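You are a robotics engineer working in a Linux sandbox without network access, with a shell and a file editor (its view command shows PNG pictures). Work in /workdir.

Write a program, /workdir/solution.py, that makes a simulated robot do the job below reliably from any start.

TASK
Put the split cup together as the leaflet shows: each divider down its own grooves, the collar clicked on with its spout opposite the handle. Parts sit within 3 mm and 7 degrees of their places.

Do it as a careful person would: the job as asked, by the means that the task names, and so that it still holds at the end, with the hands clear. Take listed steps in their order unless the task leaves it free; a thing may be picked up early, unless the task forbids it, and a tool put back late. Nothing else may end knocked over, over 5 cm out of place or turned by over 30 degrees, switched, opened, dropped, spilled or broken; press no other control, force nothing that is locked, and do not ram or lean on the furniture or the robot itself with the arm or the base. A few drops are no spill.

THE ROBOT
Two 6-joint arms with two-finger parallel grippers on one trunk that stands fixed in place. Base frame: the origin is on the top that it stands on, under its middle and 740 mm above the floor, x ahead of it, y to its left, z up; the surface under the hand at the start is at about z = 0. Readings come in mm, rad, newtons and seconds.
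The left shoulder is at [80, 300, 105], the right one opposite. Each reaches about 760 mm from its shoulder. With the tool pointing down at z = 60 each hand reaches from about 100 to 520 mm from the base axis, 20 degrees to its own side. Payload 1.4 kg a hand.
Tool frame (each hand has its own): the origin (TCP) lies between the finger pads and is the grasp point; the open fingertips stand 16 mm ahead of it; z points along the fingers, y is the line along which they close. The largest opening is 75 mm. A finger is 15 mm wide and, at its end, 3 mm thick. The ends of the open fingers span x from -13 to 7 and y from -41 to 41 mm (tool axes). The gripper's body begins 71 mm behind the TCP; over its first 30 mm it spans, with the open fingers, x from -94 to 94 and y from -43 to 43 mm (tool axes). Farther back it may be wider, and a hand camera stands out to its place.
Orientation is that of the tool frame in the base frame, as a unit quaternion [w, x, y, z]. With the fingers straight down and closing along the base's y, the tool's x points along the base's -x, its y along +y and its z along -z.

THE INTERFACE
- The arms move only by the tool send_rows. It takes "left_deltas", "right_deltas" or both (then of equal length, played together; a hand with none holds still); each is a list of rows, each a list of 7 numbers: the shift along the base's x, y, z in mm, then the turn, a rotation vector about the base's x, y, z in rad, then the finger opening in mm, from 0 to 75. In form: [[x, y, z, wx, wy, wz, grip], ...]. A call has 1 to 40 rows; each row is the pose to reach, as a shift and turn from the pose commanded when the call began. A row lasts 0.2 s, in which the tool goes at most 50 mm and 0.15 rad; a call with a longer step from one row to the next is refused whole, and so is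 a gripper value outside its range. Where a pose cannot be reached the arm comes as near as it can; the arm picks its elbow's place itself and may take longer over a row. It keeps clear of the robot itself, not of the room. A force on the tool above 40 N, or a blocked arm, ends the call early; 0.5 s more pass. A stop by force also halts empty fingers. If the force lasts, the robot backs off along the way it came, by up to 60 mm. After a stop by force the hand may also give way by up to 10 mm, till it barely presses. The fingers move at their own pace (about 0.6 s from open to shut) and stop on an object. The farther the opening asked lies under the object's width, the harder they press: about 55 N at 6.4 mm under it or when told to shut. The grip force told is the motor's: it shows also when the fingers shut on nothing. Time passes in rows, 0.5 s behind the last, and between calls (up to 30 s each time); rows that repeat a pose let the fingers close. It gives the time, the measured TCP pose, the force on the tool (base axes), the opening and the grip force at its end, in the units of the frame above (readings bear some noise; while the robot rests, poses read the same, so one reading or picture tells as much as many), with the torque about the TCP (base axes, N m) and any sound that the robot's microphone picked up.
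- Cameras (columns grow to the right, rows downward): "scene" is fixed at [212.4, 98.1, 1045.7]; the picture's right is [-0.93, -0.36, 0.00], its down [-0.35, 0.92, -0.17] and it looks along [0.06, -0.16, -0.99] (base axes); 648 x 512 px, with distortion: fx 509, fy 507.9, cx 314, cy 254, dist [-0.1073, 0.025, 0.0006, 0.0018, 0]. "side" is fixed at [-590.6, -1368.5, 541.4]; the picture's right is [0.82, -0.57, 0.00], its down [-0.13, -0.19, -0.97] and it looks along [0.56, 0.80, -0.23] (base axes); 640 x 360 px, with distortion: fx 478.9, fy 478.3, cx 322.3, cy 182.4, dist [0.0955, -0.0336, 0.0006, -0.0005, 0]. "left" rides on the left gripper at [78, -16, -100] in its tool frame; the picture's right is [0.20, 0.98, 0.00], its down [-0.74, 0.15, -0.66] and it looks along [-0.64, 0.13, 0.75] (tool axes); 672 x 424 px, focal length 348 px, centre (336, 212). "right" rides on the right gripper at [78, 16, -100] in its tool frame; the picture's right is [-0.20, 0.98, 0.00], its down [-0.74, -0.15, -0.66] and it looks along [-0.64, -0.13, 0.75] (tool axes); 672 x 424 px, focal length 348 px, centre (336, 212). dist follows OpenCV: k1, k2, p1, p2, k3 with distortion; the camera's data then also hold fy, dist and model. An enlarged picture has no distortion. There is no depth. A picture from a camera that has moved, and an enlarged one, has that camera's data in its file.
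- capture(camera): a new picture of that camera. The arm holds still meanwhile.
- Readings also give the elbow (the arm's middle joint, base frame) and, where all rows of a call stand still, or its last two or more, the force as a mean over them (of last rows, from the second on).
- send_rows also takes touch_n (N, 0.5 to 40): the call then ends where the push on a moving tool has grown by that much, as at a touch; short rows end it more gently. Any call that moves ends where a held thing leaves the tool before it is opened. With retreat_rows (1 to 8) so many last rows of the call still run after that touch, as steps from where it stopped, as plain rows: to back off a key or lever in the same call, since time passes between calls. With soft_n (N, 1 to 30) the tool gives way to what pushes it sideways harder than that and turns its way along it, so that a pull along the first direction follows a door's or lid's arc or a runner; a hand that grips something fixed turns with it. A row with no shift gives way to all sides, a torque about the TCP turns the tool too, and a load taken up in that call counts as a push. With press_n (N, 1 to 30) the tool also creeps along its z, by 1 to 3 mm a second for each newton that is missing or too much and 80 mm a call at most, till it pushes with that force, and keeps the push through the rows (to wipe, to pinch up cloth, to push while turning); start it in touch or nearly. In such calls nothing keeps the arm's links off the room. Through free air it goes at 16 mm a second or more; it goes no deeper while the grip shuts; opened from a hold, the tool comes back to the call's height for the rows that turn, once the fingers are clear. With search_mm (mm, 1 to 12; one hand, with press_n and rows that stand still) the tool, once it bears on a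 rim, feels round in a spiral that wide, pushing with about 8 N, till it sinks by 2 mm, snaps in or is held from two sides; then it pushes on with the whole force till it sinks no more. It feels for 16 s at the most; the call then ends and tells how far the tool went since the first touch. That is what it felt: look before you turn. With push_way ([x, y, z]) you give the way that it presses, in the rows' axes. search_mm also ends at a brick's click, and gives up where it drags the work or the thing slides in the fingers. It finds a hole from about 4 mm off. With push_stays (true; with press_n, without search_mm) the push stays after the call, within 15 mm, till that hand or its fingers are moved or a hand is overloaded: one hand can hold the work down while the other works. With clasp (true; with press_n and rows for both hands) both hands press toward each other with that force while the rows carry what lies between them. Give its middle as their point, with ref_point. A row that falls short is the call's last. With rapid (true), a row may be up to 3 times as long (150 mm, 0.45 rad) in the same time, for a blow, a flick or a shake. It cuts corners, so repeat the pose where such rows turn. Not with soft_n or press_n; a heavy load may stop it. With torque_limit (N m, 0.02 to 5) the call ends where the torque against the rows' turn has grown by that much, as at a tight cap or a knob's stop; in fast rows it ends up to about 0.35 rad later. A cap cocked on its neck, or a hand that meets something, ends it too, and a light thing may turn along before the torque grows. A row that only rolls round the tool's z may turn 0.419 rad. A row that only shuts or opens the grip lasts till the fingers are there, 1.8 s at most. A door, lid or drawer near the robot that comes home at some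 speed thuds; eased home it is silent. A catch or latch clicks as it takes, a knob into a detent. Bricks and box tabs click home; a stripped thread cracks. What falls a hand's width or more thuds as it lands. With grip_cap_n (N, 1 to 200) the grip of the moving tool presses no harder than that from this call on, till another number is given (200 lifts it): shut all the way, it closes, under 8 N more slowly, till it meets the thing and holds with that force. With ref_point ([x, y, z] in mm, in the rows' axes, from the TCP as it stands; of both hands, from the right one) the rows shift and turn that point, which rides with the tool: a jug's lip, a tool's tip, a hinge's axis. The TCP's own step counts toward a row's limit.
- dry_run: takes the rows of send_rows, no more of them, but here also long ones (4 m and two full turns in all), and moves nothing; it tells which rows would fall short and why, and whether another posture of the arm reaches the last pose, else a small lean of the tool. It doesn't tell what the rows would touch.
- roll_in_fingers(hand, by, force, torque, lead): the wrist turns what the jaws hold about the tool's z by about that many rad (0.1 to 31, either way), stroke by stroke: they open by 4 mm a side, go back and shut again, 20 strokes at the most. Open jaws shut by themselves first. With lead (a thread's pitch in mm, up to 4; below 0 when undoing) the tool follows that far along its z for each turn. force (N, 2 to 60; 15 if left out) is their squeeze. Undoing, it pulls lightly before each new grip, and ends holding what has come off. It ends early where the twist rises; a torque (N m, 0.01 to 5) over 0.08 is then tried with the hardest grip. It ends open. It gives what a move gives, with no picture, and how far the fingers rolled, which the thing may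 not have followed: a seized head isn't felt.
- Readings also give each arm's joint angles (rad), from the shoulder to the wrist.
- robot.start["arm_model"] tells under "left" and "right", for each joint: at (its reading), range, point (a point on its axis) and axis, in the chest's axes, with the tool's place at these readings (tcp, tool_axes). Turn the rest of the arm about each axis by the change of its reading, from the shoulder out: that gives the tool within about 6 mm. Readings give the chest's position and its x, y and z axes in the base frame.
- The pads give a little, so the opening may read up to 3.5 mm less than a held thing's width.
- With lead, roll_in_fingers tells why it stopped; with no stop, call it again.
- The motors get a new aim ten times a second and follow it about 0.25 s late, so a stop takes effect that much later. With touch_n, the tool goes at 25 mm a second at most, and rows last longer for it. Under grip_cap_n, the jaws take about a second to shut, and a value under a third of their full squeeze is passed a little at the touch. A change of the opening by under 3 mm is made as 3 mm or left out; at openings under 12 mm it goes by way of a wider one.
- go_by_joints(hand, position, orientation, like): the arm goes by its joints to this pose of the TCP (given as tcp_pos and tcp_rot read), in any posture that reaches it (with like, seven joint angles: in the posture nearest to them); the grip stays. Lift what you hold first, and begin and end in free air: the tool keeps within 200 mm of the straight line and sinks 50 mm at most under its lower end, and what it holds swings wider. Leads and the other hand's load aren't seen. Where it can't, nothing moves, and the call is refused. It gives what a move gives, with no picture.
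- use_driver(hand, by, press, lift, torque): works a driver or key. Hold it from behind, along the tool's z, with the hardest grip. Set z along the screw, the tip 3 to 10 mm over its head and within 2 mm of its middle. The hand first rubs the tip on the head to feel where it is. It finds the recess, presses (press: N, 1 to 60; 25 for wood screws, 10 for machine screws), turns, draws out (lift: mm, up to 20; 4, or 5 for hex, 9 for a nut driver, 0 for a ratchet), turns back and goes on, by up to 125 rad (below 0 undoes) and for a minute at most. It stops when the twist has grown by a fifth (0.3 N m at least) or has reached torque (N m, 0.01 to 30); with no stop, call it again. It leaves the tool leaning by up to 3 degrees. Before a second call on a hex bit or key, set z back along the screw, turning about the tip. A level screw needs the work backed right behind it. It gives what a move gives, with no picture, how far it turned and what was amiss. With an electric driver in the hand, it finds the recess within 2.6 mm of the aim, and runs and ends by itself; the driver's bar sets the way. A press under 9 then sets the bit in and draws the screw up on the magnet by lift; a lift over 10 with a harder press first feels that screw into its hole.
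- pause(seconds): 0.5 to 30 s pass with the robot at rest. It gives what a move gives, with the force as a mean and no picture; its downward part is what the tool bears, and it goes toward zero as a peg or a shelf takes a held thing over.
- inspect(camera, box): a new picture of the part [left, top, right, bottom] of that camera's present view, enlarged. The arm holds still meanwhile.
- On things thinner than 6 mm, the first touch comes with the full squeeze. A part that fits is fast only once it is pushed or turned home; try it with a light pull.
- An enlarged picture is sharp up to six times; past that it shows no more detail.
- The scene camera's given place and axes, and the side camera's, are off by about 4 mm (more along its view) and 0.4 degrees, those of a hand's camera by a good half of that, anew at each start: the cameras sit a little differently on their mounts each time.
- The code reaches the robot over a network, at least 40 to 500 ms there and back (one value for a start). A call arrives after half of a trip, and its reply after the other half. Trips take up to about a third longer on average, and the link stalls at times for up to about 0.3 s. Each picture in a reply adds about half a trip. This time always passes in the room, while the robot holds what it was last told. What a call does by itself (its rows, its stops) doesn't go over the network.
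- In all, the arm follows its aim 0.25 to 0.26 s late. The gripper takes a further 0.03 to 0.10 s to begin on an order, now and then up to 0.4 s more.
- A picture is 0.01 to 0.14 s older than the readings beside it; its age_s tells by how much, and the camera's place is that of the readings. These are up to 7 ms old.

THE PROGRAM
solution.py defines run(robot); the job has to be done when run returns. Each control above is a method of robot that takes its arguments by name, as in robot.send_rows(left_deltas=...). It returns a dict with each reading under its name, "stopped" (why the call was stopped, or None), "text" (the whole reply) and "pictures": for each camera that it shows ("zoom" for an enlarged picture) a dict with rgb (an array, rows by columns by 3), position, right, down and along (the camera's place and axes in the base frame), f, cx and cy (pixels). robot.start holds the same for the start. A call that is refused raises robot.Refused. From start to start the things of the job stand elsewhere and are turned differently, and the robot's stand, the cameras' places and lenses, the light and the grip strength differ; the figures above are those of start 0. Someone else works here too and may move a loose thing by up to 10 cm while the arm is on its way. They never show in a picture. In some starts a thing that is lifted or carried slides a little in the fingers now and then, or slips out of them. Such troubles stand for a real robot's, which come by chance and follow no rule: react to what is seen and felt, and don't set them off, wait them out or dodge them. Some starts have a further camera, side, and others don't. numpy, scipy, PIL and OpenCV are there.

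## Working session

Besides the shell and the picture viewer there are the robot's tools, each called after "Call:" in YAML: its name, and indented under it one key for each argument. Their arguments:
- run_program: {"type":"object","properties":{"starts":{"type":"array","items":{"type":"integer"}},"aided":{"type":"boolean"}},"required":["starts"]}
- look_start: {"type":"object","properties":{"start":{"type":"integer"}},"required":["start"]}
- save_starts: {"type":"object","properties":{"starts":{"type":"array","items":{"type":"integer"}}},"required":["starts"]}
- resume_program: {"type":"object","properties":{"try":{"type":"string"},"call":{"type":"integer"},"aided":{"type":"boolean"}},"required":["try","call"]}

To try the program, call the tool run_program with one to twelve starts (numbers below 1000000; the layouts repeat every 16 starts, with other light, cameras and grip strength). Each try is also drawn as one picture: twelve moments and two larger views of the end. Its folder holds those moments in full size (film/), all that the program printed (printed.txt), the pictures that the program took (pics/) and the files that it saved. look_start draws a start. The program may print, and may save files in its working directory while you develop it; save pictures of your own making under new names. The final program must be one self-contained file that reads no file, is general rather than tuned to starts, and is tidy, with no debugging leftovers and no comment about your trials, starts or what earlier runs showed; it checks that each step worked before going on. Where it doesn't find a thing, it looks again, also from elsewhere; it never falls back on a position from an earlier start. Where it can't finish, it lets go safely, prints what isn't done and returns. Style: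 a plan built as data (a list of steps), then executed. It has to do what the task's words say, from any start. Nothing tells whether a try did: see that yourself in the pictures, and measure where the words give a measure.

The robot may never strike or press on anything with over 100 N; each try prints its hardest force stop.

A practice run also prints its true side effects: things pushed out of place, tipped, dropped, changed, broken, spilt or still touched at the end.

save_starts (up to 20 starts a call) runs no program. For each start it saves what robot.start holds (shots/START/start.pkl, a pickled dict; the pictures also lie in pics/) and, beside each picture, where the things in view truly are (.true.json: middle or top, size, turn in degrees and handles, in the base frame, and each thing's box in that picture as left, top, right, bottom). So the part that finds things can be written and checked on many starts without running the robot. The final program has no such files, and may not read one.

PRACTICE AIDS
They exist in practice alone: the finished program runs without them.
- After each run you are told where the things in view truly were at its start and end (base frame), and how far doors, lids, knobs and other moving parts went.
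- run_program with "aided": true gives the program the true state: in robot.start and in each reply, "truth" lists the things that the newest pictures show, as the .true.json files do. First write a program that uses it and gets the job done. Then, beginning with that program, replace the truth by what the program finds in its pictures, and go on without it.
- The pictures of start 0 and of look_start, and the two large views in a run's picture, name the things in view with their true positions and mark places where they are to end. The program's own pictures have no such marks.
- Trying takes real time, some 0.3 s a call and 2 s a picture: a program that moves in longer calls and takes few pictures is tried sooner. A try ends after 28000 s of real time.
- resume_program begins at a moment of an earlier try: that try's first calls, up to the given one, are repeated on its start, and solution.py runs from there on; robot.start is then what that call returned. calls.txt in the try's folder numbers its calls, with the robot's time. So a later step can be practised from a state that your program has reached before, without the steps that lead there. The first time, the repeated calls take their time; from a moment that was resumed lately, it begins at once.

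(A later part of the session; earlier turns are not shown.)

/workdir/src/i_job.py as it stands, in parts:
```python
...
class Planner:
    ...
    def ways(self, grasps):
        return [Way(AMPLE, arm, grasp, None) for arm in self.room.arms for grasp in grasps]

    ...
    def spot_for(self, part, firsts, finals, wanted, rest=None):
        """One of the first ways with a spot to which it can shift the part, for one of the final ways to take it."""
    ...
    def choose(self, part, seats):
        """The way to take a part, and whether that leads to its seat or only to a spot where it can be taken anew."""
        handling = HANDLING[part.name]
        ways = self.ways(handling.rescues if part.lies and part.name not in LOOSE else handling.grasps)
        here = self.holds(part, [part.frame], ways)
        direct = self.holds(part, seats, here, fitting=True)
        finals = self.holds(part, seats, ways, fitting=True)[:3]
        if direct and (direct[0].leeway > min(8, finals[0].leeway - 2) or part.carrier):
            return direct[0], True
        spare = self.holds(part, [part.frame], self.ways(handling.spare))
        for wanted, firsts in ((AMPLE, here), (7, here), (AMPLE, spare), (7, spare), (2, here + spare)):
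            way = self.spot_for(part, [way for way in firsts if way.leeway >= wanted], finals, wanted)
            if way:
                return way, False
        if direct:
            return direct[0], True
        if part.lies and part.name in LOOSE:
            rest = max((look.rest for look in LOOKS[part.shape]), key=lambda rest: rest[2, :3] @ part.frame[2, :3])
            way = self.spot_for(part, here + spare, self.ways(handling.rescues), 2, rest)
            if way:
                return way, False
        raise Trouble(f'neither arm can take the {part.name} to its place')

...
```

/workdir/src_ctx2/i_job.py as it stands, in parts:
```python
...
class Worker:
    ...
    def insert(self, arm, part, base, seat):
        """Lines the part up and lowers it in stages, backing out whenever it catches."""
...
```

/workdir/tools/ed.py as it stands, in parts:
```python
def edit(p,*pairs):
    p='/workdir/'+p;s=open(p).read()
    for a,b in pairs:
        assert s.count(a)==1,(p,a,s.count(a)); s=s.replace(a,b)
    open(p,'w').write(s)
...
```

```bash
cd /workdir && cat src/f_room.py src/g_find.py src/h_bench.py
```

```text
# ---------------------------------------------------------------- keeping clear

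ARM_GAP = 20.0
PARKING = {'left': np.radians(45), 'right': np.radians(-75)}


def post(radius, top):
    return np.vstack([circle(radius, z, 12)[:-1] for z in (-50, top)])


def parked(arm, bearing):
    return pose((*arm.base + 190 * heading(bearing), 215), hand_axes(bearing, np.radians(25)))


class Thing:
    """A thing that stands on the table or rides with a carrier: another thing or a hand."""

    def __init__(self, name, shape):
        self.name, self.shape = name, shape
        self.carrier = self.offset = self.stand = None
        self.times_lost = 0

    @property
    def frame(self):
        return self.offset if self.carrier is None else self.carrier.frame @ self.offset

    @property
    def ground(self):
        """The lowest of the things that carry this one."""
        return self.carrier.ground if isinstance(self.carrier, Thing) else self

    @property
    def lies(self):
        return tilt_of(self.frame) > 0.8

    def put(self, frame, carrier=None):
        self.carrier, self.offset = carrier, squared(frame if carrier is None else inv(carrier.frame) @ frame)

    def rests_on(self, other):
        return self.carrier is other or isinstance(self.carrier, Thing) and self.carrier.rests_on(other)


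class Room:
    """What the arms have to keep clear of."""

    def __init__(self, arms, things):
        self.arms, self.things = arms, things
        strut = np.vstack([circle(22, 60, 12) + (6, 0, 0), circle(22, 700, 12) - (215, 0, 0)])
        self.fixed = [post(54, 46), post(40, 86), strut, *[post(50, 130) + (*arm.base, 0) for arm in arms]]
        self.rests = {arm: arm.posture(parked(arm, PARKING[arm.side])) for arm in arms}
        self.random = np.random.default_rng(0)

    def partner(self, arm):
        return self.arms[arm is self.arms[0]]

    def pieces(self, without=()):
        return self.fixed + [apply(thing.frame, thing.shape.bulk) for thing in self.things.values()
                             if thing.offset is not None and thing.carrier not in self.arms and thing not in without]

    @staticmethod
    def clearance(centres, radii, solid):
        """How far each ball is from the table and the solid."""
        distance = np.minimum(solid.distance(centres.reshape(-1, 3)).reshape(centres.shape[:2]), centres[..., 2])
        distance[:, 0] = np.inf
        return distance - radii

    def from_partner(self, arm, centres, radii, postures=None):
        """How far each ball is from the other arm, as it stands or in the given postures."""
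        partner = self.partner(arm)
        others, sizes = partner.balls(partner.joints if postures is None else postures)
        apart = np.linalg.norm(centres[:, :, None, None] - others, axis=-1) - sizes
        return apart.min(axis=(2, 3)) - radii - ARM_GAP

    @staticmethod
    def spread(arm, corners, pace=1.0):
        """Postures from corner to corner, one for each row."""
        path = []
        for a, b in zip(corners, corners[1:]):
            if np.array_equal(a, b):
                continue
            tools = arm.tools(np.linspace(a, b, 9))
            shift = np.linalg.norm(np.diff(tools[:, :3, 3], axis=0), axis=1).max() * 8
            angle = max(np.linalg.norm(gap(*pair)[1]) for pair in zip(tools, tools[1:])) * 8
            path += [*np.linspace(a, b, int(max(shift / 36, angle / 0.12) / pace) + 2)[1:], b]
        return path[:-1]

    @staticmethod
    def exits(arm, joints):
        """Postures above this one, and one with the hand drawn in."""
        hand = arm.true_pose(joints)
        frames = [arm.relaxed(moved(hand, (0, 0, rise)), joints) for rise in (30, 60, 100, 150)]
        frames.append(parked(arm, np.arctan2(*(hand[:2, 3] - arm.base)[::-1])))
        postures = [arm.posture(frame, joints) for frame in frames]
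        return [joints] + [posture for posture in postures if posture is not None]

    def detours(self, arm, start, end):
        """Batches of ways between two postures, the plainest first."""
        yield [np.array([start, end])]
        yield [np.array([start, *vias, end]) for vias in itertools.product(self.exits(arm, start), self.exits(arm, end))]
        for count, size in ((1, 0.12), (2, 0.12), (1, 0.3), (2, 0.25), (3, 0.35)):
            shares = np.sort(self.random.uniform(-0.1, 1.1, (150, count, 1)).clip(0, 1), axis=1)
            noise = self.random.normal(0, size, (150, count, 6)) * (1, 1, 1, 1, 0.4, 0.3)
            vias = np.clip(start + shares * (end - start) + noise, arm.limits[:, 0] + 0.05, arm.limits[:, 1] - 0.05)
            yield [np.array([start, *via, end]) for via in vias]

    def routes(self, arm, end):
        """Corners of clear ways to a posture, the roomy and short ones first."""
        solid, start = Solid(self.pieces()), arm.joints

        def free_room(path):
            centres, radii = arm.balls(path)
            return centres, np.minimum(self.clearance(centres, radii, solid), self.from_partner(arm, centres, radii))

        ends, at_ends = free_room(np.array([start, end]))

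        def clear(path, margin):
            centres, room = free_room(path)
            near_ends = at_ends - 2 + 0.2 * np.linalg.norm(centres[:, None] - ends, axis=-1)
            return (room >= np.minimum(near_ends.min(axis=1), margin)).all()

        for margin in (28, 15, 4):
            for ways in self.detours(arm, start, end):
                for corners in sorted(ways, key=lambda way: np.linalg.norm(np.diff(way, axis=0), axis=1).sum()):
                    path = np.vstack([np.linspace(a, b, int(np.abs(b - a).max() / 0.025) + 2)
                                      for a, b in zip(corners, corners[1:])])
                    if clear(path[::7], margin) and clear(path, margin):
                        yield corners

    def travel(self, arm, end):
        """Takes the arm to a posture along a clear way. Tells whether there was one."""
        if np.abs(end - arm.joints).max() < 0.04:
            return True
        for corners in itertools.islice(self.routes(arm, end), 10):
            path = self.spread(arm, corners, 0.6 if len(arm.load) else 1.0)
            sketch = arm.tools(np.array(path[::-1][::len(path) // 38 + 1][::-1]))
            if 'short' not in arm.robot.dry_run(**arm.rows(sketch))['text']:
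                arm.follow_free(path)
                return True
        return False


# ---------------------------------------------------------------- finding things on the table

CELL = 3.0
GRID = np.stack(np.meshgrid(np.arange(60, 800, CELL), np.arange(-600, 450, CELL)), axis=-1)

# How a thing may rest on the table and how it then looks from above: its tint, at which height, and between
# which radii it has that tint and has not.
Look = namedtuple('Look', 'rest tint level filled blanks')
UPRIGHT = np.eye(4)


def lying(shape, *spins):
    """The pose of a shape that is turned over and lies on the table with its middle over the origin."""
    axes = np.linalg.multi_dot([np.eye(3), *map(turn, spins)])
    return pose((*-(axes @ shape.middle)[:2], -(shape.bulk @ axes[2]).min()), axes)


ON_FACE, ON_BACK = (np.pi / 2, 0, 0), (0, np.pi / 2, 0)
LOOKS = {
    LEAFLET: [Look(UPRIGHT, 'bright', 130, (0, 130), [(300, 330)])],
    COLLAR: [Look(UPRIGHT, 'warm', 12, (45, 58), [(0, 36), (75, 90)])],
    RACK: [Look(UPRIGHT, 'coloured', 30, (0, 65), [(125, 145)])],
    HOLDER: [Look(UPRIGHT, 'warm', 20, (0, 20), [(42, 60)])],
    CUP: [Look(UPRIGHT, 'fine', 60, (44, 60), [(0, 25), (72, 84)])],
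    HANDLE: [Look(UPRIGHT, 'dark', 35, (0, 18), [(50, 68)]),
             Look(lying(HANDLE, ON_FACE, (0, 0, 0.066)), 'dark', 15, (18, 30), [(52, 68)]),
             Look(lying(HANDLE, ON_BACK), 'dark', 35, (0, 18), [(50, 68)])],
    COMB: [Look(lying(COMB, ON_BACK), 'dark', 5, (0, 13), [(36, 50)])],
    **{shape: [Look(lying(shape, ON_FACE), 'coloured', 3, (0, 34), [(80, 95)])] for shape in DIVIDERS.values()},
}


def mean_over(image, radii):
    offsets = np.arange(-110, 111) * CELL
    distance = np.hypot(*np.meshgrid(offsets, offsets))
    kernel = ((distance >= radii[0]) & (distance <= radii[1])).astype(np.float32)
    return cv2.filter2D(image.astype(np.float32), -1, kernel / kernel.sum(), borderType=cv2.BORDER_CONSTANT)


def free_pixels(view, pieces):
    """A mask of the picture without what these convex pieces cover."""
    free = np.ones(view.rgb.shape[:2], np.uint8)
    for piece in pieces:
        ahead = piece[(piece - view.eye) @ view.frame[:3, 2] > 30]
        if len(ahead) > 2:
            cv2.fillConvexPoly(free, cv2.convexHull(view.project(ahead).astype(np.int32)), 0)
    return cv2.erode(free, np.ones((9, 9), np.uint8)).astype(np.float32)


def tinted(view, pixels, shown, tint):
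    """How much each spot has this tint, compared with the table's own colour."""
    tones = sample(np.log(view.rgb.astype(np.float32) + 10), pixels)
    tones = np.where(shown[..., None], tones - np.median(tones[shown], axis=0), 0).astype(np.float32)
    light = tones.mean(axis=2)
    around = cv2.medianBlur(np.clip(128 + 100 * light, 0, 255).astype(np.uint8), 61) / 100 - 1.28
    amount = {
        'bright': (light - 0.1) / 0.4,
        'coloured': (np.ptp(tones, axis=2) - 0.2) / 0.3,
        'warm': (tones[..., 0] - tones[..., 2] - 0.2) / 0.4,
        'dark': (around - light - 0.1) / 0.4,
        'fine': np.abs(light - cv2.GaussianBlur(light, (0, 0), 2)) / 0.06 - 0.2,
    }[tint]
    return np.clip(amount, 0, 1).astype(np.float32) * shown


def likely_places(view, look, known, count):
    """The spots that look most like the thing, leaving out what the known pieces account for."""
    _, tint, level, filled, blanks = look
    pixels = view.project(np.dstack([GRID, np.full(GRID.shape[:2], level)]))
    shown = view.within(pixels) & (sample(free_pixels(view, known), pixels) > 0.5)
    if not shown.any():
        return []
    amount = tinted(view, pixels, shown, tint)
    score = mean_over(amount, filled)
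    for blank in blanks:
        score -= mean_over(amount, blank) / (mean_over(shown, blank) + 0.05) / len(blanks)
    spots = []
    while len(spots) < count and score.max() > 0.1:
        row, column = np.unravel_index(score.argmax(), score.shape)
        cv2.circle(score, (int(column), int(row)), int(max(0.7 * filled[1], 40) / CELL), -1, -1)
        spots.append(np.array([*GRID[row, column], level]))
    return spots


def standing(view, shape, guesses, reach, covers=(), grain=1.5):
    """The best place on the table for a shape near the guesses, and the share of its edges found there."""
    results, up = [(guesses[0], 0.0)], np.abs(guesses[0][2, :3]) > 0.9
    spread = np.r_[np.where(up, 0.05, 20), np.where(up, 0.3, 1e-4)]
    for _, guess, start, end in search(view, shape, guesses, reach, covers, grain):
        level = apply(guess, shape.middle)[2]
        shift = view.on_level(end, level)[0] - view.on_level(start, level)[0]
        results.append(fit([view], shape, moved(guess, shift), spread, covers, np.array([2.0, 1.0, 0.5]) * grain / 1.5))
    return max(results, key=lambda result: result[1])


HUES = {'pink': 325, 'teal': 170, 'purple': 255}


def colour_at(view, points):
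    """Which of the dividers' colours shows at these points, or None."""
    seen = sample(view.rgb, view.project(points)[None]).astype(np.float32)
    hue, saturation, _ = cv2.cvtColor(seen / 255, cv2.COLOR_RGB2HSV)[0].T
    votes = {name: np.mean((np.abs(hue - wanted) < 30) & (saturation > 0.25)) for name, wanted in HUES.items()}
    best = max(votes, key=votes.get)
    return best if votes[best] > 0.08 else None


# ---------------------------------------------------------------- the bench: where things are, and looking at them

SHAPES = {'leaflet': LEAFLET, 'collar': COLLAR, 'rack': RACK, 'holder': HOLDER, 'handle': HANDLE, 'cup': CUP,
          'comb': COMB, 'purple divider': DIVIDERS['purple'],
          **{f'{which} {colour} divider': DIVIDERS[colour] for colour in ('teal', 'pink') for which in ('first', 'second')}}
LOOSE, FIXED = ('leaflet', 'collar', 'handle', 'cup'), ('rack', 'holder')
BALL = unit(box((-1, 0, 1), (-1, 0, 1), (-1, 0, 1)))
FREE = (10, 10, 10, 0.06, 0.06, 0.06)


class Lost(Trouble):
    """A thing is not where it was thought to be."""


class Bench:
    def __init__(self, robot):
        self.robot = robot
        self.arms = [Arm(robot, side) for side in ('left', 'right')]
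        self.things = {name: Thing(name, shape) for name, shape in SHAPES.items()}
        self.room = Room(self.arms, self.things)
        self.scene = View(robot.start['pictures']['scene'])

    def whole(self, thing):
        """The shape of a thing with all that rests on it."""
        return thing.shape.joined([(other.shape, inv(thing.frame) @ other.frame)
                                   for other in self.things.values() if other.rests_on(thing)])

    def covers(self, thing):
        """What may hide a thing: the hands and the other things."""
        others = [other for other in self.things.values()
                  if other.offset is not None and other is not thing and not other.rests_on(thing)]
        return ([(hand_solid(arm.width), arm.frame, 2.0) for arm in self.arms]
                + [(other.shape.solid, other.frame, 0.4) for other in others]
                + [(CUP_WALL, other.frame, 0.0) for other in others if other.shape is CUP])

    # -- pictures

    def lens(self, arm):
        """The geometry of a hand's camera as it stands now, or of the scene camera."""
        if arm is None:
            return self.scene
        view = copy.copy(arm.camera)
        view.frame = arm.frame @ arm.mount
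        return view

    def picture(self, arm, points=None, margin=0.0):
        """A new picture from a hand or the scene camera, enlarged to the points with a margin in mm."""
        lens, camera = self.lens(arm), arm.side if arm else 'scene'
        if points is None:
            view = View(self.robot.capture(camera=camera)['pictures'][camera])
        else:
            pixels, pad = lens.project(points), margin * lens.scale(points.mean(axis=0))
            low = np.clip(pixels.min(axis=0) - pad, 0, lens.size - 60)
            high = np.clip(pixels.max(axis=0) + pad, low + 40, lens.size)
            view = View(self.robot.inspect(camera=camera, box=[int(n) for n in (*low, *high)])['pictures']['zoom'])
        if arm:
            view.frame = arm.frame @ inv(arm.read) @ view.frame
        return view

    # -- finding

    def find(self, name, view, arm=None):
        """Seeks a thing around where it last was, then all over a picture of the table. Tells whether it was found."""
        thing = self.things[name]
        riders = [other for other in self.things.values() if other.rests_on(thing)]
        shape, known = self.whole(thing) if riders else thing.shape, self.room.pieces([thing, *riders])
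        for other in self.arms:
            centres, radii = other.balls(other.joints)
            known += [centre + BALL * (radius + 8) for centre, radius in zip(centres[0], radii) if other is not arm]
        yaws = np.radians(np.arange(0, 360, 8))
        if name == 'cup' and thing.offset is not None:
            yaws = yaw_of(thing.frame) + np.radians(np.arange(-88, 89, 8))
        last = [] if thing.offset is None else [(thing.frame[:3, 3], 25), (thing.frame[:3, 3], 110)]
        best, best_share = None, LEAST_SHARE
        for handicap, look in zip((0, 0.04, 0.08), LOOKS[thing.shape]):
            for spot, reach in last + [(spot, 25) for spot in likely_places(view, look, known, 4)]:
                if best_share > SURE_SHARE:
                    break
                guesses = [upright(*spot[:2], 0, yaw) @ look.rest for yaw in yaws]
                if name == 'leaflet':
                    frame, share = standing(view, shape, guesses, reach + 65, grain=6)
                else:
                    close = self.picture(arm, np.vstack([apply(guess, shape.bulk) for guess in guesses[::3]]), reach)
                    frame, share = standing(close, shape, guesses, reach, grain=2)
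                if share - handicap > best_share:
                    best, best_share = frame, share - handicap
        if best is not None:
            thing.put(best)
        return best is not None

    def read_rack(self, arm=None):
        """Tells the dividers in the rack by their colours and takes each one's place. Tells whether all were there."""
        rack = self.things['rack']
        view = self.picture(arm, apply(rack.frame, box((-60, 60), (-100, 100), (0, 116))), 5)
        for thing in self.things.values():
            if thing.carrier is rack:
                thing.carrier = thing.offset = None
        for slot in RACK_SLOTS:
            frame = rack.frame @ pose((0, slot, 8))
            colour = colour_at(view, apply(frame, box(range(-12, 13, 4), range(-4, 5), range(88, 108, 4))))
            waiting = [thing for thing in self.things.values() if thing.offset is None and thing.shape is DIVIDERS.get(colour)]
            if waiting:
                leans = [frame @ pose(axes=turn((lean, 0, 0))) for lean in (-0.035, 0.035)]
                fits = [fit([view], waiting[0].shape, lean, (0.3, 0.3, 0.02, 0.003, 0.003, 0.001), self.covers(waiting[0]))
                        for lean in leans]
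                waiting[0].put(max(fits, key=lambda result: result[1])[0], rack)
        return sum(thing.carrier is rack for thing in self.things.values()) == len(RACK_SLOTS)

    def move(self, arm, end, near=()):
        """Takes an arm to a posture. The other is parked first if it bars the way, or is near the further postures."""
        if end is None:
            raise Trouble(f'the {arm.side} arm cannot reach there')
        partner = self.room.partner(arm)
        crowded = (self.room.from_partner(arm, *arm.balls(end)).min() < 5
                   or len(near) and self.room.from_partner(arm, *arm.balls(near)).min() < 25)
        if crowded or not self.room.travel(arm, end):
            self.room.travel(partner, self.room.rests[partner])
            if not self.room.travel(arm, end):
                raise Trouble(f'there is no clear way for the {arm.side} arm')

    def park(self, arm, bearing=None):
        self.move(arm, self.room.rests[arm] if bearing is None else arm.posture(parked(arm, bearing)))

    def draw_back(self):
        """Pulls both hands straight back and up from where they start, and swings them aside."""
        for arm in self.arms:
            ahead = np.arctan2(*(arm.read[:2, 3] - arm.base)[::-1])
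            arm.follow_free(self.room.spread(arm, [arm.joints, arm.posture(parked(arm, ahead)), self.room.rests[arm]]))

    def survey(self, names):
        """Finds things from above; what is hidden there is sought with the arms elsewhere, then with the hands' cameras.
        A thing that is not on the table is taken to be back in its stand."""
        for side, bearing, own_camera in LOOKOUTS:
            arm = self.arms[side]
            self.park(self.room.partner(arm))
            self.park(arm, bearing)
            eye = arm if own_camera else None
            view = self.picture(eye)
            names = [name for name in sorted(names, key=list(SHAPES).index)
                     if not self.find(name, view, eye) or name == 'rack' and not self.read_rack(eye)]
            if set(names) <= {'leaflet'}:
                return
        for thing in [self.things[name] for name in names if name != 'leaflet']:
            if thing.stand is None:
                raise Trouble(f'the {thing.name} is nowhere to be seen')
            thing.put(*thing.stand)

    def take_stock(self):
        self.draw_back()
        self.survey(LOOSE + FIXED)
        holder = self.things['holder']
        self.things['comb'].put(holder.frame @ pose((0, 0, 8)), holder)
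        for thing in self.things.values():
            if thing.carrier:
                thing.stand = thing.frame, thing.carrier

    # -- measuring with a hand's camera

    def take_bearings(self, arm, thing, view):
        """Finds a standing thing in a hand's picture. If the hand has moved since its last look, that tells
        where the hand truly is; if not, where the thing has got to. Less is asked of a thing that is hard to see."""
        shape, covers, frame = self.whole(thing), self.covers(thing), thing.frame
        least = LEAST_SHARE_NEAR - 0.04 * min(thing.times_lost, 3)
        if arm.way_since_learning() < 0.005:
            seen, share = standing(view, shape, [moved(frame, spin=(0, 0, yaw)) for yaw in (0, -0.07, 0.07)], 15, covers, 1)
            if share > least:
                thing.ground.put(seen @ inv(frame) @ thing.ground.frame)
                return
        else:
            rolls = [rolled(view, frame, apply(frame, shape.middle), roll) for roll in (0, -0.05, 0.05, -0.1, 0.1)]
            seen, share = sighted(view, shape, rolls, 22 + 15 * arm.way_since_learning(), FREE, covers, swing=True)
            true = frame @ inv(seen) @ arm.frame
            shift, spin = gap(arm.frame, true)
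            limit = 24 if thing.ground.name in LOOSE and arm.learned_at is not None else 58
            if share > least and np.linalg.norm(shift) < limit and np.linalg.norm(spin) < 0.06 + limit / 400:
                arm.learn(true)
                return
        thing.times_lost += 1
        raise Lost(f'the {thing.name} is not where it was')

    def look_at(self, arm, thing):
        margin = 12 + 17 * arm.way_since_learning()
        self.take_bearings(arm, thing, self.picture(arm, apply(thing.frame, self.whole(thing).points), margin))


# Which arm goes to which bearing for a look, and whether its own camera or the scene camera takes it.
LOOKOUTS = [(1, None, False), (1, 0.9, False), (1, 0.5, True), (1, -0.4, True), (0, -0.7, True), (1, None, False)]
# How much of a thing's edges has to be found.
SURE_SHARE, LEAST_SHARE, LEAST_SHARE_NEAR, LEAST_SHARE_HELD, LEAST_SHARE_SEATED = 0.72, 0.6, 0.5, 0.43, 0.3
```

```bash
cd /workdir && cat tools/build.sh tools/resume.sh exp/debug.py; cat /tmp/h.py; cat tools/plan_test.py; cat tools/dev.py
```

```text
cd /workdir; cat src/[a-z]_*.py > solution.py
for f in "$@"; do cat exp/$f.py >> solution.py; done
python3 -c "exec(open('solution.py').read())"
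# usage: sh tools/resume.sh runs/NNN_startX STEP [exp files]  -> builds solution.py with the state embedded; prints the call number
cd /workdir; r=$1; k=$2; shift; shift; sh tools/build.sh debug "$@"
f=$(ls $r/state_${k}_*.pkl | head -1); echo "RESUME = '$(base64 -w0 $f)'" >> solution.py; echo $f


# ================================================================ DEBUG (not part of the final file)
import pickle, time, traceback
np.set_printoptions(precision=1, suppress=True, linewidth=200)
import builtins
_log = open('log.txt', 'w')
def print(*a, file=None, **k): builtins.print(*a, file=_log, flush=True, **k)
DBG = dict(n=0, truth={}, rec=[], calls=0, t0=time.time())
def _show(T): return f"{T[:3,3]} y{np.degrees(yaw_of(T)):.1f} t{np.degrees([T[0,2],T[1,2]])}"
def _draw(view, items):
    im = view.rgb[:, :, ::-1].copy()
    for k, (sh, T, cov) in enumerate(items):
        _, px, n = outline(view, sh, T, cov)
        for p in px[::2]:
            cv2.circle(im, tuple((p * 16).astype(int)), 10, [(0, 255, 255), (0, 255, 0), (255, 0, 255)][k % 3], -1, cv2.LINE_AA, 4)
    return im
class _Robot:
    Refused = None
    def __init__(s, r): s.r = r; s.start = r.start; s.Refused = r.Refused
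    def __getattr__(s, name):
        f = getattr(s.r, name)
        def g(**kw):
            rep = f(**kw); DBG['calls'] += 1
            if name == 'send_rows' and (rep['stopped'] or 'reach' in rep['text'] or rep.get('heard')):
                print(f"   #{DBG['calls']} !!", ' / '.join(l for l in rep['text'].split('\n') if not l.startswith(('left', 'right', 'chest', 'clock', 'stops so')))[:200])
            if name == 'dry_run' and 'short' in rep['text']: print('   dry:', rep['text'][:200])
            if 'truth' in rep: DBG['truth'] = rep['truth']
            return rep
        return g
def _wrap(cls, name, after):
    f = getattr(cls, name)
    def g(self, *a, **k):
        try: r = f(self, *a, **k)
        except Trouble as e:
            after(self, e, *a, **k); raise
        after(self, r, *a, **k); return r
    setattr(cls, name, g)
_last = {}
def _spy(name):
    f = globals()[name]
    def g(view, shape, *a, **k):
        r = f(view, shape, *a, **k); _last['fit'] = (view, shape, r); return r
    globals()[name] = g
for _n in ('fit', 'sighted', 'standing'): _spy(_n)
def _pic(self, r, arm, *a, **k):
    r.call = DBG['calls']
_wrap(Bench, 'picture', _pic)
def _find(self, r, name, view, arm=None):
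    t = self.things[name]; print(f"#{DBG['calls']} find {name} {r} last share {_last['fit'][2][1]:.2f}", _show(t.frame) if r else '')
_wrap(Bench, 'find', _find)
_wrap(Bench, 'read_rack', lambda s, r, *a: print('rack:', [(t.name[:9], int(t.offset[1, 3]), round(float(np.degrees(t.offset[1, 2])), 1)) for t in s.things.values() if t.carrier is s.things['rack']]))
_tb = Bench.take_bearings
def _take_bearings(self, arm, thing, view):
    f0, t0, still = arm.frame, thing.frame, arm.way_since_learning() < .005
    try: _tb(self, arm, thing, view)
    finally:
        d, w = gap(t0, thing.frame) if still else gap(f0, arm.frame)
        if not still: view.frame = arm.frame @ inv(f0) @ view.frame
        if not still or np.abs(d).max() > 0.5 or _last['fit'][2][1] < 0.6: print(f"  #{view.call} {arm.side} sees {thing.name} share {_last['fit'][2][1]:.2f} {'thing moved' if still else 'hand off'} {d} {np.degrees(w)}")
        view.items = [(self.whole(thing), thing.frame, self.covers(thing))]
        cv2.imwrite(f'o{view.call:03d}.jpg', _draw(view, view.items))
        DBG['rec'].append(dict(kind='bearings', call=view.call, side=arm.side, thing=thing.name, frame=thing.frame, view=view.frame, read=arm.read, true=arm.frame, joints=arm.joints))
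Bench.take_bearings = _take_bearings
_wrap(Worker, 'views_of', lambda s, r, *a: _last.update(views=r))
def _gh(self, r, arm, part, base, *a, **k):
    if isinstance(r, Lost): return
    views = _last['views']
    print(f"  held {part.name[:10]} x{len(views)} share {_last['fit'][2][1]:.2f} tool-in-part {inv(part.offset)[:3,3]} pitch {np.degrees(np.arccos(-inv(part.offset)[2,2])):.1f} w {arm.width} F {arm.force} REL {_show(inv(base.frame)@part.frame)}", _true_rel(part, base))
    for v in views:
        cv2.imwrite(f'o{v.call:03d}.jpg', _draw(v, getattr(v, 'items', []) + [(part.shape, part.frame if not isinstance(r, Exception) else _last['fit'][2][0], self.bench.covers(part))]))
    DBG['rec'].append(dict(kind='held', calls=[v.call for v in views], part=part.name, frame=part.frame, views=[v.frame for v in views], hand=arm.frame, width=arm.width, side=arm.side, things={n: t.frame for n, t in self.bench.things.items() if t.offset is not None}))
_wrap(Worker, 'gauge', _gh)
def _cs(self, r, part, base):
    if isinstance(r, Exception): print('  SEATED', part.name, r)
    else:
        v = _last['views'][0]; F, sh = fit([v], part.shape, part.frame, IN_HAND, self.bench.covers(part), FINE)
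        print('  SEATED', part.name, r, gap(part.frame, F)[0], f'{sh:.2f}', _true_rel(part, base))
        cv2.imwrite(f'o{v.call:03d}.jpg', _draw(v, [(part.shape, F, self.bench.covers(part))]))
        DBG['rec'].append(dict(kind='seated', calls=[v.call], part=part.name, views=[v.frame], hands=[(a.frame, a.width) for a in self.room.arms], things={n: t.frame for n, t in self.bench.things.items() if t.offset is not None}))
_wrap(Worker, 'is_seated', _cs)
_press = Arm.press
def _press2(self, *a, **k):
    send = self.send; f0 = self.read; log = []
    def spy(aims, **kw):
        r = send(aims, **kw); log.append(f"{gap(f0, self.read)[0]} F{self.force}"); return r
    self.send = spy
    try: r = _press(self, *a, **k)
    finally: del self.send
    print('  press', self.side, 'snap' in self.heard, *log, sep='\n      '); return r
Arm.press = _press2
def _true_rel(part, base):
    T = DBG['truth']; T = T.get('things', []) if isinstance(T, dict) else T
    if not T: return ''
    def best(th):
        c = apply(th.frame, th.shape.middle); key = th.name.split()[-1]
        L = [t for t in T if key == t['name'].split()[-1]]
        return (min(L, key=lambda t: np.linalg.norm(t['centre'] - c)), c) if L else (None, c)
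    (p, cp), (b, cb) = best(part), best(base)
    if p is None or b is None: return ''
    return f"ERR {cp - cb - np.array(p['centre']) + b['centre']} yaw {np.degrees(wrap(2*(yaw_of(part.frame)-yaw_of(base.frame)-np.radians(p['yaw']-b['yaw'])))/2):.1f} tilts {p['tilt']},{b['tilt']}"
_miss = Worker.miss
def _miss2(part, seat, h):
    r = _miss(part, seat, h); print(f"    #{DBG['calls']} at {h}: aside {r[0]:.1f} above {r[1]:.1f} {(inv(seat)@part.frame)[:2,3]}"); return r
Worker.miss = staticmethod(_miss2)
_wrap(Room, 'travel', lambda s, r, arm, end: print(f"  #{DBG['calls']} travel {arm.side} -> {arm.frame[:3,3]} off {gap(arm.read, arm.tools(end)[0])[0]} {'' if r is True else r or 'no clear way'}"))
for _n in ('choose', 'onward'): _wrap(Planner, _n, lambda s, r, part, *a: print(f"#{DBG['calls']} t={time.time()-DBG['t0']:.0f} CHOOSE {part.name}:", r if isinstance(r, Exception) else f"{r[0].arm.side} lee {r[0].leeway:.0f} w {r[0].grasp.width} pitch {np.degrees(np.arccos(-r[0].grasp.frame[2,2])):.0f} bearing {np.degrees(bearing_of(r[0].grasp.frame)):.0f} final {r[1]} to {_show(r[0].frame)}"))
def _snap(worker, k):
    b = worker.bench; st = dict(b.robot.start)
    st['pictures'] = {n: {**p, 'rgb': p['rgb'].shape} for n, p in st['pictures'].items()}; st.pop('truth', None)
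    key = lambda c: None if c is None else c.name if isinstance(c, Thing) else b.arms.index(c)
    pickle.dump(dict(start=st, step=k, calls=DBG['calls'], things={n: (key(t.carrier), t.offset) for n, t in b.things.items()},
        arms=[{n: v for n, v in vars(a).items() if n not in ('robot', 'camera')} for a in b.arms]), open(f"state_{k}_{DBG['calls']}.pkl", 'wb'))
def _hook(k, step):
    def action(worker, st):
        _snap(worker, k); print(f"#{DBG['calls']} ===== STEP {k} {step.action.__name__} {step.part}"); step.action(worker, st)
    return step._replace(action=action)
PLAN[:] = [_hook(k, st) for k, st in enumerate(PLAN)]
RESUME = None
def _resume(robot):
    import base64; S = pickle.loads(base64.b64decode(RESUME))
    for p in S['start']['pictures'].values(): p['rgb'] = np.zeros(p['rgb'], np.uint8)
    robot.start = S['start']; DBG['calls'] = S['calls']; del PLAN[:S['step']]
    def restore(b, *a):
        for n, (c, o) in S['things'].items():
            b.things[n].offset = None if o is None else squared(o); b.things[n].carrier = None if c is None else b.things[c] if isinstance(c, str) else b.arms[c]
        for arm, d in zip(b.arms, S['arms']): vars(arm).update({k: v for k, v in d.items() if k != 'limits'})
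        for t in b.things.values():
            if t.carrier and t.carrier.name in FIXED: t.stand = t.frame, t.carrier
        AFTER_RESTORE(b)
    Bench.take_stock = restore
AFTER_RESTORE = lambda b: None
_run = run
def run(robot):
    robot = _Robot(robot)
    if RESUME: _resume(robot)
    try: _run(robot)
    except Exception: traceback.print_exc(file=_log); builtins.print(traceback.format_exc()[-150:])
    print(f"END calls {DBG['calls']} t={time.time()-DBG['t0']:.0f}")
    pickle.dump(DBG['rec'], open('rec.pkl', 'wb'))
exec(open('/workdir/tools/dev.py').read())
import sys
rng=np.random.default_rng(int(sys.argv[1]))
for n,(x,y) in [(0,(311,70)),(21,(354,-159)),(4,(383,-204)),(8,(496,-202)),(1,(230,-230)),(3,(230,-60)),(5,(250,-240)),(1,(260,-60))]:
    b=fake_bench(n);w=Planner(b.room);part,base=b.things['handle'],b.things['cup'];st=PLAN[5]
    part.put(upright(x,y,0,rng.uniform(0,6.3))@LOOKS[HANDLE][1].rest);seats=[base.frame@st.seat];o='';t0=time.time()
    try:
        for k in range(5):
            (lee,arm,G,tg),fin=w.choose(part,seats);o+=f' [{lee:.0f}] {arm.side[0]} w{G.width} {G.name[1:]} '+('' if fin else f"-> {tg[:2,3].round()} {'lies' if tilt_of(tg)>.8 else 'up'};")
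            part.put(tg,base if fin else None)
            if fin: break
    except Trouble as e: o+=str(e)
    print(n,x,y,o,f'{time.time()-t0:.0f}s',flush=True)
exec(open('/workdir/tools/dev.py').read())
import sys
for n in map(int,sys.argv[1:]):
    b=fake_bench(n);w=Planner(b.room);print('start',n)
    for st in PLAN:
        part,base=b.things[st.part],b.things[st.base];t0=time.time()
        if st.action is Worker.click_on:
            if n<2: print('   press',[f'{x.arm.side[0]}{x.leeway:.0f} p{np.degrees(np.arccos(-x.grasp.frame[2,2])):.0f} {x.grasp.frame[:2,3].round()}' for x in w.presses(part)],f'{time.time()-t0:.1f}s')
            continue
        seats=[base.frame@st.seat@upright(0,0,0,np.radians(a)) for a in HANDLING[part.name].turns]
        o=''
        try:
            for k in range(3):
                (lee,arm,G,tg),fin=w.choose(part,seats);g=G.frame;o+=f' [{lee:.0f}] w{G.width}'
                o+=f" {arm.side} p{np.degrees(np.arccos(-g[2,2])):.0f} b{np.degrees(yaw_of(g@pose(axes=DOWN))):.0f} "+('' if fin else f"{tg[:2,3].round()} {np.degrees(yaw_of(tg)):.0f} ;")
                part.put(tg,base if fin else None)
                if fin: break
            H=HANDLING[part.name];ob=b.room.partner(arm)
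            S=w.sights(part,base,inv(base.frame)@tg);po=w.postures(arm,tg@g,H.heights[0]);q=w.lookout(ob,S,bearing_of(tg@g),po)
            if q is not None: c=ob.tools(q)[0]@ob.mount;sg=S.mean(0)-c[:3,3];o+=f" eye {c[:3,3].round()} d{np.linalg.norm(sg):.0f} az{np.degrees(wrap(np.arctan2(sg[1],sg[0])-bearing_of(tg@g))):.0f} m{w.merits(ob,q[None],S,bearing_of(tg@g),po)[0]:.0f} {'stay' if q is ob.joints else ''}";ob.joints=q
        except Trouble as e: o+=str(e);part.put(seats[0],base)
        if n<2 or 'divider' not in st.part and (st.part!='comb' or n==6): print('  ',st.part,o,f'{time.time()-t0:.1f}s')
import glob,json,pickle,os,time
for f in sorted(glob.glob('/workdir/src/[a-z]_*.py')): exec(compile(open(f).read(),f,'exec'))
np.set_printoptions(precision=2,suppress=True,linewidth=200)
def loadpic(f):
    f=f[:-4] if f.endswith('.png') else f
    d=json.load(open(f+'.json')); d['rgb']=cv2.imread(f+'.png')[:,:,::-1].copy(); return d
def V(f): return View(loadpic(f))
def draw(view,items,s=1,crop=None,covers=(),gamma=1):
    im=view.rgb[:,:,::-1].copy()
    if gamma!=1: im=(255*(im/255.)**gamma).astype(np.uint8)
    im=cv2.resize(im,None,fx=s,fy=s,interpolation=cv2.INTER_CUBIC)
    cols=[(0,255,255),(255,0,255),(0,255,0),(255,255,0),(0,0,255)]
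    for k,(sh,T) in enumerate(items):
        _,px,n=outline(view,sh,T,covers)
        for p,m in zip((px+.5)*s-.5,n):
            t=np.array([m[1],-m[0]])*1.2
            cv2.line(im,tuple(((p-t)*16).astype(int)),tuple(((p+t)*16).astype(int)),cols[k%5],1,cv2.LINE_AA,4)
    if crop is not None: im=im[int(crop[1]*s):int(crop[3]*s),int(crop[0]*s):int(crop[2]*s)]
    return im
def grid(ims,out,cols=2):
    h=max(i.shape[0] for i in ims);w=max(i.shape[1] for i in ims);r=(len(ims)+cols-1)//cols
    M=np.zeros((h*r,w*cols,3),np.uint8)
    for k,i in enumerate(ims): M[k//cols*h:k//cols*h+i.shape[0],k%cols*w:k%cols*w+i.shape[1]]=i
    cv2.imwrite(out,M)
def show(T): return f"{T[:3,3]} yaw {np.degrees(yaw_of(T)):.2f} tilt {np.degrees([T[0,2],T[1,2]])}"
def locate(view,shape,T,reach=30,rolls=(-6,-3,0,3,6),spread=(10,10,10,.06,.06,.06),covers=()):
    m=apply(T,shape.middle)
    res=search(view,shape,[rolled(view,T,m,np.radians(a)) for a in rolls],reach,covers)
    out=[fit([view],shape,swung(view,f,a,b),spread,covers) for s,f,a,b in res]
    return max(out,key=lambda o:o[1])
def shapefit(build,P,free,groups,blur=(1,.5,.3,.2),spacing=2.0,covers=lambda g:(),psig=1.0,plain=False):
    """build(P)->(pieces,lines,fillers); groups: list of [views,T]"""
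    P=dict(P);P0=dict(P)
    for width in blur:
        pcs,lines,fil=build(P); sh=Shape(pcs,lines,fil,spacing)
        def verts(Q):
            a,b,_=build(Q); return np.vstack([*a,*b])
        V0=verts(P); E=[];o=0
        for pc in pcs:
            pc=np.asarray(pc,float)
            for e in hull_edges(pc): E.append([o+np.abs(pc-x).sum(1).argmin() for x in e])
            o+=len(pc)
        for l in lines:
            E+=[[o+k,o+k+1] for k in range(len(l)-1)];o+=len(l)
        E=np.array(E);A=V0[E[:,0]];D=V0[E[:,1]]-A
        t=(((sh.points[:,None]-A)*D).sum(2)/np.maximum((D*D).sum(1),1e-9)).clip(0,1)
        k=np.linalg.norm(A+t[...,None]*D-sh.points[:,None],axis=2).argmin(1);t=t[np.arange(len(k)),k][:,None]
        dV=np.array([(verts({**P,n:P[n]+.01})-V0)*100 for n in free]); dP=dV[:,E[k,0]]*(1-t)+dV[:,E[k,1]]*t
        F=[]
        for gi,g in enumerate(groups):
            for v in g[0]:
                seen,px,n=outline(v,sh,g[1],covers(g))
                if len(seen)<8: continue
                sg=max(width*v.scale(apply(g[1],sh.middle)),.7); pr=profiles(v,px,n,int(3*sg+4));of_,st_=edges_across(pr);fs=filled_sides(v,sh,g[1],seen);F.append((gi,v,seen,px,n,sg,of_,st_*(paint_match(pr,*fs)*(fs[0]^fs[1])[:,None] if plain else 1)))
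        x=np.zeros(len(free));N=len(free)+6*len(groups)
        for it in range(10):
            H=np.eye(N)*1e-2;b=np.zeros(N);H[:len(free),:len(free)]+=np.eye(len(free))/psig**2
            b[:len(free)]=(np.array([P0[n]-P[n] for n in free])-x)/psig**2;sc=[]
            pts=sh.points+np.tensordot(x,dP,1)
            for gi,v,seen,px,n,sg,off,st in F:
                T=groups[gi][1];X=apply(T,pts[seen]);now=v.project(X);m=apply(T,sh.middle)
                ms=off-((now-px)*n).sum(1)[:,None];w=st*np.exp(-.5*(ms/sg)**2);tot=w.sum(1);tr=tot/(tot+.1);miss=(w*ms).sum(1)/np.maximum(tot,1e-9)
                r=np.stack([((v.project(X+.01*a)-now)*n).sum(1)*100 for a in np.eye(3)],1)
                J=np.zeros((len(seen),N));J[:,:len(free)]=((dP[:,seen]@T[:3,:3].T)*r).sum(2).T
                J[:,len(free)+6*gi:len(free)+6*gi+6]=np.c_[r,np.cross(X-m,r)]
                W=J*(tr/(2*sg*sg))[:,None];H+=W.T@J;b+=W.T@miss;sc.append(tr.mean())
            for gi,g in enumerate(groups):
                if len(g)>2 and g[2] is not None:
                    i=len(free)+6*gi;H[i:i+6,i:i+6]+=np.diag(1/np.square(g[2]))*30
            s=np.linalg.solve(H,b);x+=s[:len(free)]
            for gi,g in enumerate(groups):
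                d=s[len(free)+6*gi:][:6];m=apply(g[1],sh.middle);g[1]=pose(m+d[:3],turn(d[3:]))@pose(-m)@g[1]
        for n,d in zip(free,x):P[n]+=d
    sd=np.sqrt(np.diag(np.linalg.inv(H)))
    print(' '.join(f"{n}={P[n]:.2f}({s:.2f})" for n,s in zip(free,sd)));print(np.array(sc))
    return P
def ray(v,px):
    f=(np.array(px,float)-v.centre)/v.focal; return v.eye,unit(v.frame[:3,:3]@np.r_[f,1])
def tri(rays):
    A=sum(np.eye(3)-np.outer(d,d) for o,d in rays);b=sum((np.eye(3)-np.outer(d,d))@o for o,d in rays)
    p=np.linalg.solve(A,b);return p,np.array([np.linalg.norm(np.cross(p-o,d)) for o,d in rays])
def tcp(r,h):
    q=r[h+'_tcp_rot'];return pose(r[h+'_tcp_pos'],Rotation.from_quat([*q[1:],q[0]]).as_matrix())
def onplane(v,px,T,axis,val):
    o,d=ray(v,px);o=apply(inv(T),o);d=T[:3,:3].T@d;return o+d*(val-o[axis])/d[axis]
def truth_of(n):
    T={}
    for f in glob.glob(f'/workdir/shots/{n%16}/pics/000_*.true.json'):
        for t in json.load(open(f))['things']:
            P=upright(*t['centre'][:2],t['foot_top_z'][0],np.radians(t['yaw']))
            if 'collar' in t['name']: P=P@pose((-11.3,0,0))
            if t['name']=='split cup': P=P@pose((7.5,0,0))
            T[t['name'].split()[-1] if 'divider' not in t['name'] else t['name']+str(t['centre'][0])]=P
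    return T
def survey_pics(n):
    d=glob.glob(f'/workdir/runs/00[89]_start{n}')[0]
    return V(sorted(glob.glob(d+'/pics/*scene.png'))[-1]),[V(f) for f in sorted(glob.glob(d+'/pics/*zoom.png'))]
class Fake:
    def __init__(s,n): s.start=pickle.load(open(f'/workdir/shots/{n%16}/start.pkl','rb'))
    def dry_run(s,**k): return {'text':''}
def parked0(arm,heading,reach=190,z=215):
    return arm.posture(pose((*(arm.base+reach*np.array([np.cos(heading),np.sin(heading)])),z),hand_axes(heading,np.radians(25))))
def fake_bench(n):
    b=Bench(Fake(n));T=truth_of(n)
    for a in b.arms: a.joints=a.posture(parked(a,PARKING[a.side]));a.read=a.tools(a.joints)[0]
    ds=sorted([k for k in T if 'divider' in k],key=lambda k:T[k][0,3])
    b.things['rack'].put(upright(*np.mean([T[k][:2,3] for k in ds],0),0,yaw_of(T[ds[0]])))
    for k in ('leaflet','collar','handle','cup'): b.things[k].put(T[k])
    b.things['holder'].put(flattened(T['comb']));b.things['comb'].put(T['comb'],b.things['holder'])
    for k,nm in zip(ds,('first pink','second pink','first teal','purple','second teal')): b.things[nm+' divider'].put(T[k],b.things['rack'])
    return b
def rec(run): return pickle.load(open(f'/workdir/runs/{run}/rec.pkl','rb'))
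def runview(run,call,frame=None):
    d=f'/workdir/runs/{run}';L=[l.split() for l in open(d+'/calls.txt')]
    pics=sorted(f for f in glob.glob(d+'/pics/*.png') if not os.path.basename(f).startswith('000'))
    C=[int(l[0]) for l in L if l[-1] in('inspect','capture')];k=C.index(call)-len(C)
    v=V(pics[k])
    if frame is not None: v.frame=frame
    return v

def state_bench(path):
    S=pickle.load(open(glob.glob('/workdir/runs/'+path+'*.pkl')[0],'rb'))
    for p in S['start']['pictures'].values(): p['rgb']=np.zeros(p['rgb'],np.uint8)
    f=Fake(0);f.start=S['start'];b=Bench(f)
    for n,(c,o) in S['things'].items():
        b.things[n].offset=None if o is None else squared(o); b.things[n].carrier=None if c is None else b.things[c] if isinstance(c,str) else b.arms[c]
    for arm,d in zip(b.arms,S['arms']): vars(arm).update(d)
    return b
```

```bash
cd /workdir && cp -r src src_ctx6 && cat tools/ed.py && python3 - <<'E'
import sys; sys.path.insert(0,'tools')
from ed import *
edit('src/i_job.py',("""            way = self.spot_for(part, here + spare, self.ways(handling.rescues), 2, rest)
            if way:
""","""            way = (self.spot_for(part, here + spare, ways, 2)
                   or self.spot_for(part, here + spare, self.ways(handling.rescues), 2, rest))
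            if way:
"""))
E
(timeout 550 python3 /tmp/h.py 1 > /tmp/h1.txt 2>&1 &) ; timeout 550 python3 /tmp/h.py 2 > /tmp/h2.txt 2>&1; sleep 5; cat /tmp/h1.txt /tmp/h2.txt
```

```text
def edit(p,*pairs):
    p='/workdir/'+p;s=open(p).read()
    for a,b in pairs:
        assert s.count(a)==1,(p,a,s.count(a)); s=s.replace(a,b)
    open(p,'w').write(s)
def between(p,a,b,new):
    p='/workdir/'+p;s=open(p).read();i=s.index(a);j=s.index(b,i) if b else len(s);open(p,'w').write(s[:i]+new+s[j:])
0 311 70 neither arm can take the handle to its place 0s
21 354 -159  [4] r w56 (90, -52) -> [ 214. -123.] up; [11] l w18 (0, 15)  17s
4 383 -204  [11] r w56 (-90, 90) -> [224.  12.] lies; [11] l w56 (90, -45) -> [360. 300.] up; [11] l w18 (0, 15)  121s
8 496 -202  [10] r w56 (90, -52) -> [ 214. -123.] up; [11] l w18 (0, 15)  13s
1 230 -230  [6] r w11 (0, 5.5) -> [ 392. -302.] lies; [5] r w56 (90, -45) -> [ 214. -123.] up;neither arm can take the handle to its place 91s
3 230 -60  [5] l w56 (90, -90) -> [387. 355.] lies; [11] l w56 (90, -45) -> [360. 300.] up; [11] l w18 (0, 15)  100s
0 311 70 neither arm can take the handle to its place 0s
21 354 -159  [11] r w11 (3.141592653589793, 5.5) -> [224.  12.] lies; [11] l w56 (90, -45) -> [360. 300.] up; [11] l w18 (0, 15)  96s
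4 383 -204  [11] r w56 (90, -52) -> [180. -29.] up; [11] l w18 (0, 15)  8s
8 496 -202  [11] r w14 (-90, 90) -> [224.  12.] lies; [11] l w56 (90, -45) -> [360. 300.] up; [11] l w18 (0, 15)  117s
1 230 -230  [11] l w56 (90, -45) -> [355. 352.] up;neither arm can take the handle to its place 1s
3 230 -60  [11] l w56 (-90, 62) -> [360. 300.] up; [11] l w18 (0, 15)  2s
5 250 -240  [11] r w56 (-90, 90) -> [224.  12.] lies; [11] l w56 (90, -45) -> [360. 300.] up; [11] l w18 (0, 15)  138s
1 260 -60  [11] l w11 (3.141592653589793, 58) -> [392. 298.] lies; [11] l w56 (90, -45) -> [355. 352.] up;neither arm can take the handle to its place 55s
```

```bash
cd /workdir && sed -i 's/;st=PLAN\[5\]$/;st=PLAN[5]\n    for s_ in PLAN[:5]: b.things[s_.part].put(base.frame@s_.seat,base)/' /tmp/h.py && cp /tmp/h.py tools/fallen_test.py && sed -i 's/for n,(x,y) in .*/for n,(x,y) in [(1,(230,-230)),(1,(260,-60)),(0,(311,70))]:/' /tmp/h.py && (timeout 550 python3 /tmp/h.py 1 > /tmp/h1.txt 2>&1 &) ; timeout 550 python3 /tmp/h.py 2 > /tmp/h2.txt 2>&1; sleep 30; cat /tmp/h1.txt /tmp/h2.txt
```

```text
1 230 -230  [3] l w56 (90, -52) -> [360. 300.] up; [11] l w18 (0, 30)  27s
5 250 -240  [11] r w11 (3.141592653589793, 5.5) -> [224.  12.] lies; [11] l w56 (90, -45) -> [360. 300.] up; [11] l w18 (0, 15)  180s
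1 230 -230  [4] r w11 (0, 58) -> [355. 352.] up; [11] l w18 (180, 15) -> [342. 403.] up; [11] l w18 (0, 30)  79s
1 260 -60  [4] r w11 (0, 58) -> [355. 352.] up; [11] l w18 (180, 15) -> [342. 403.] up; [11] l w18 (0, 30)  55s
0 311 70  [11] l w56 (90, -45) -> [360. 300.] up; [11] l w18 (0, 15)  1s
```

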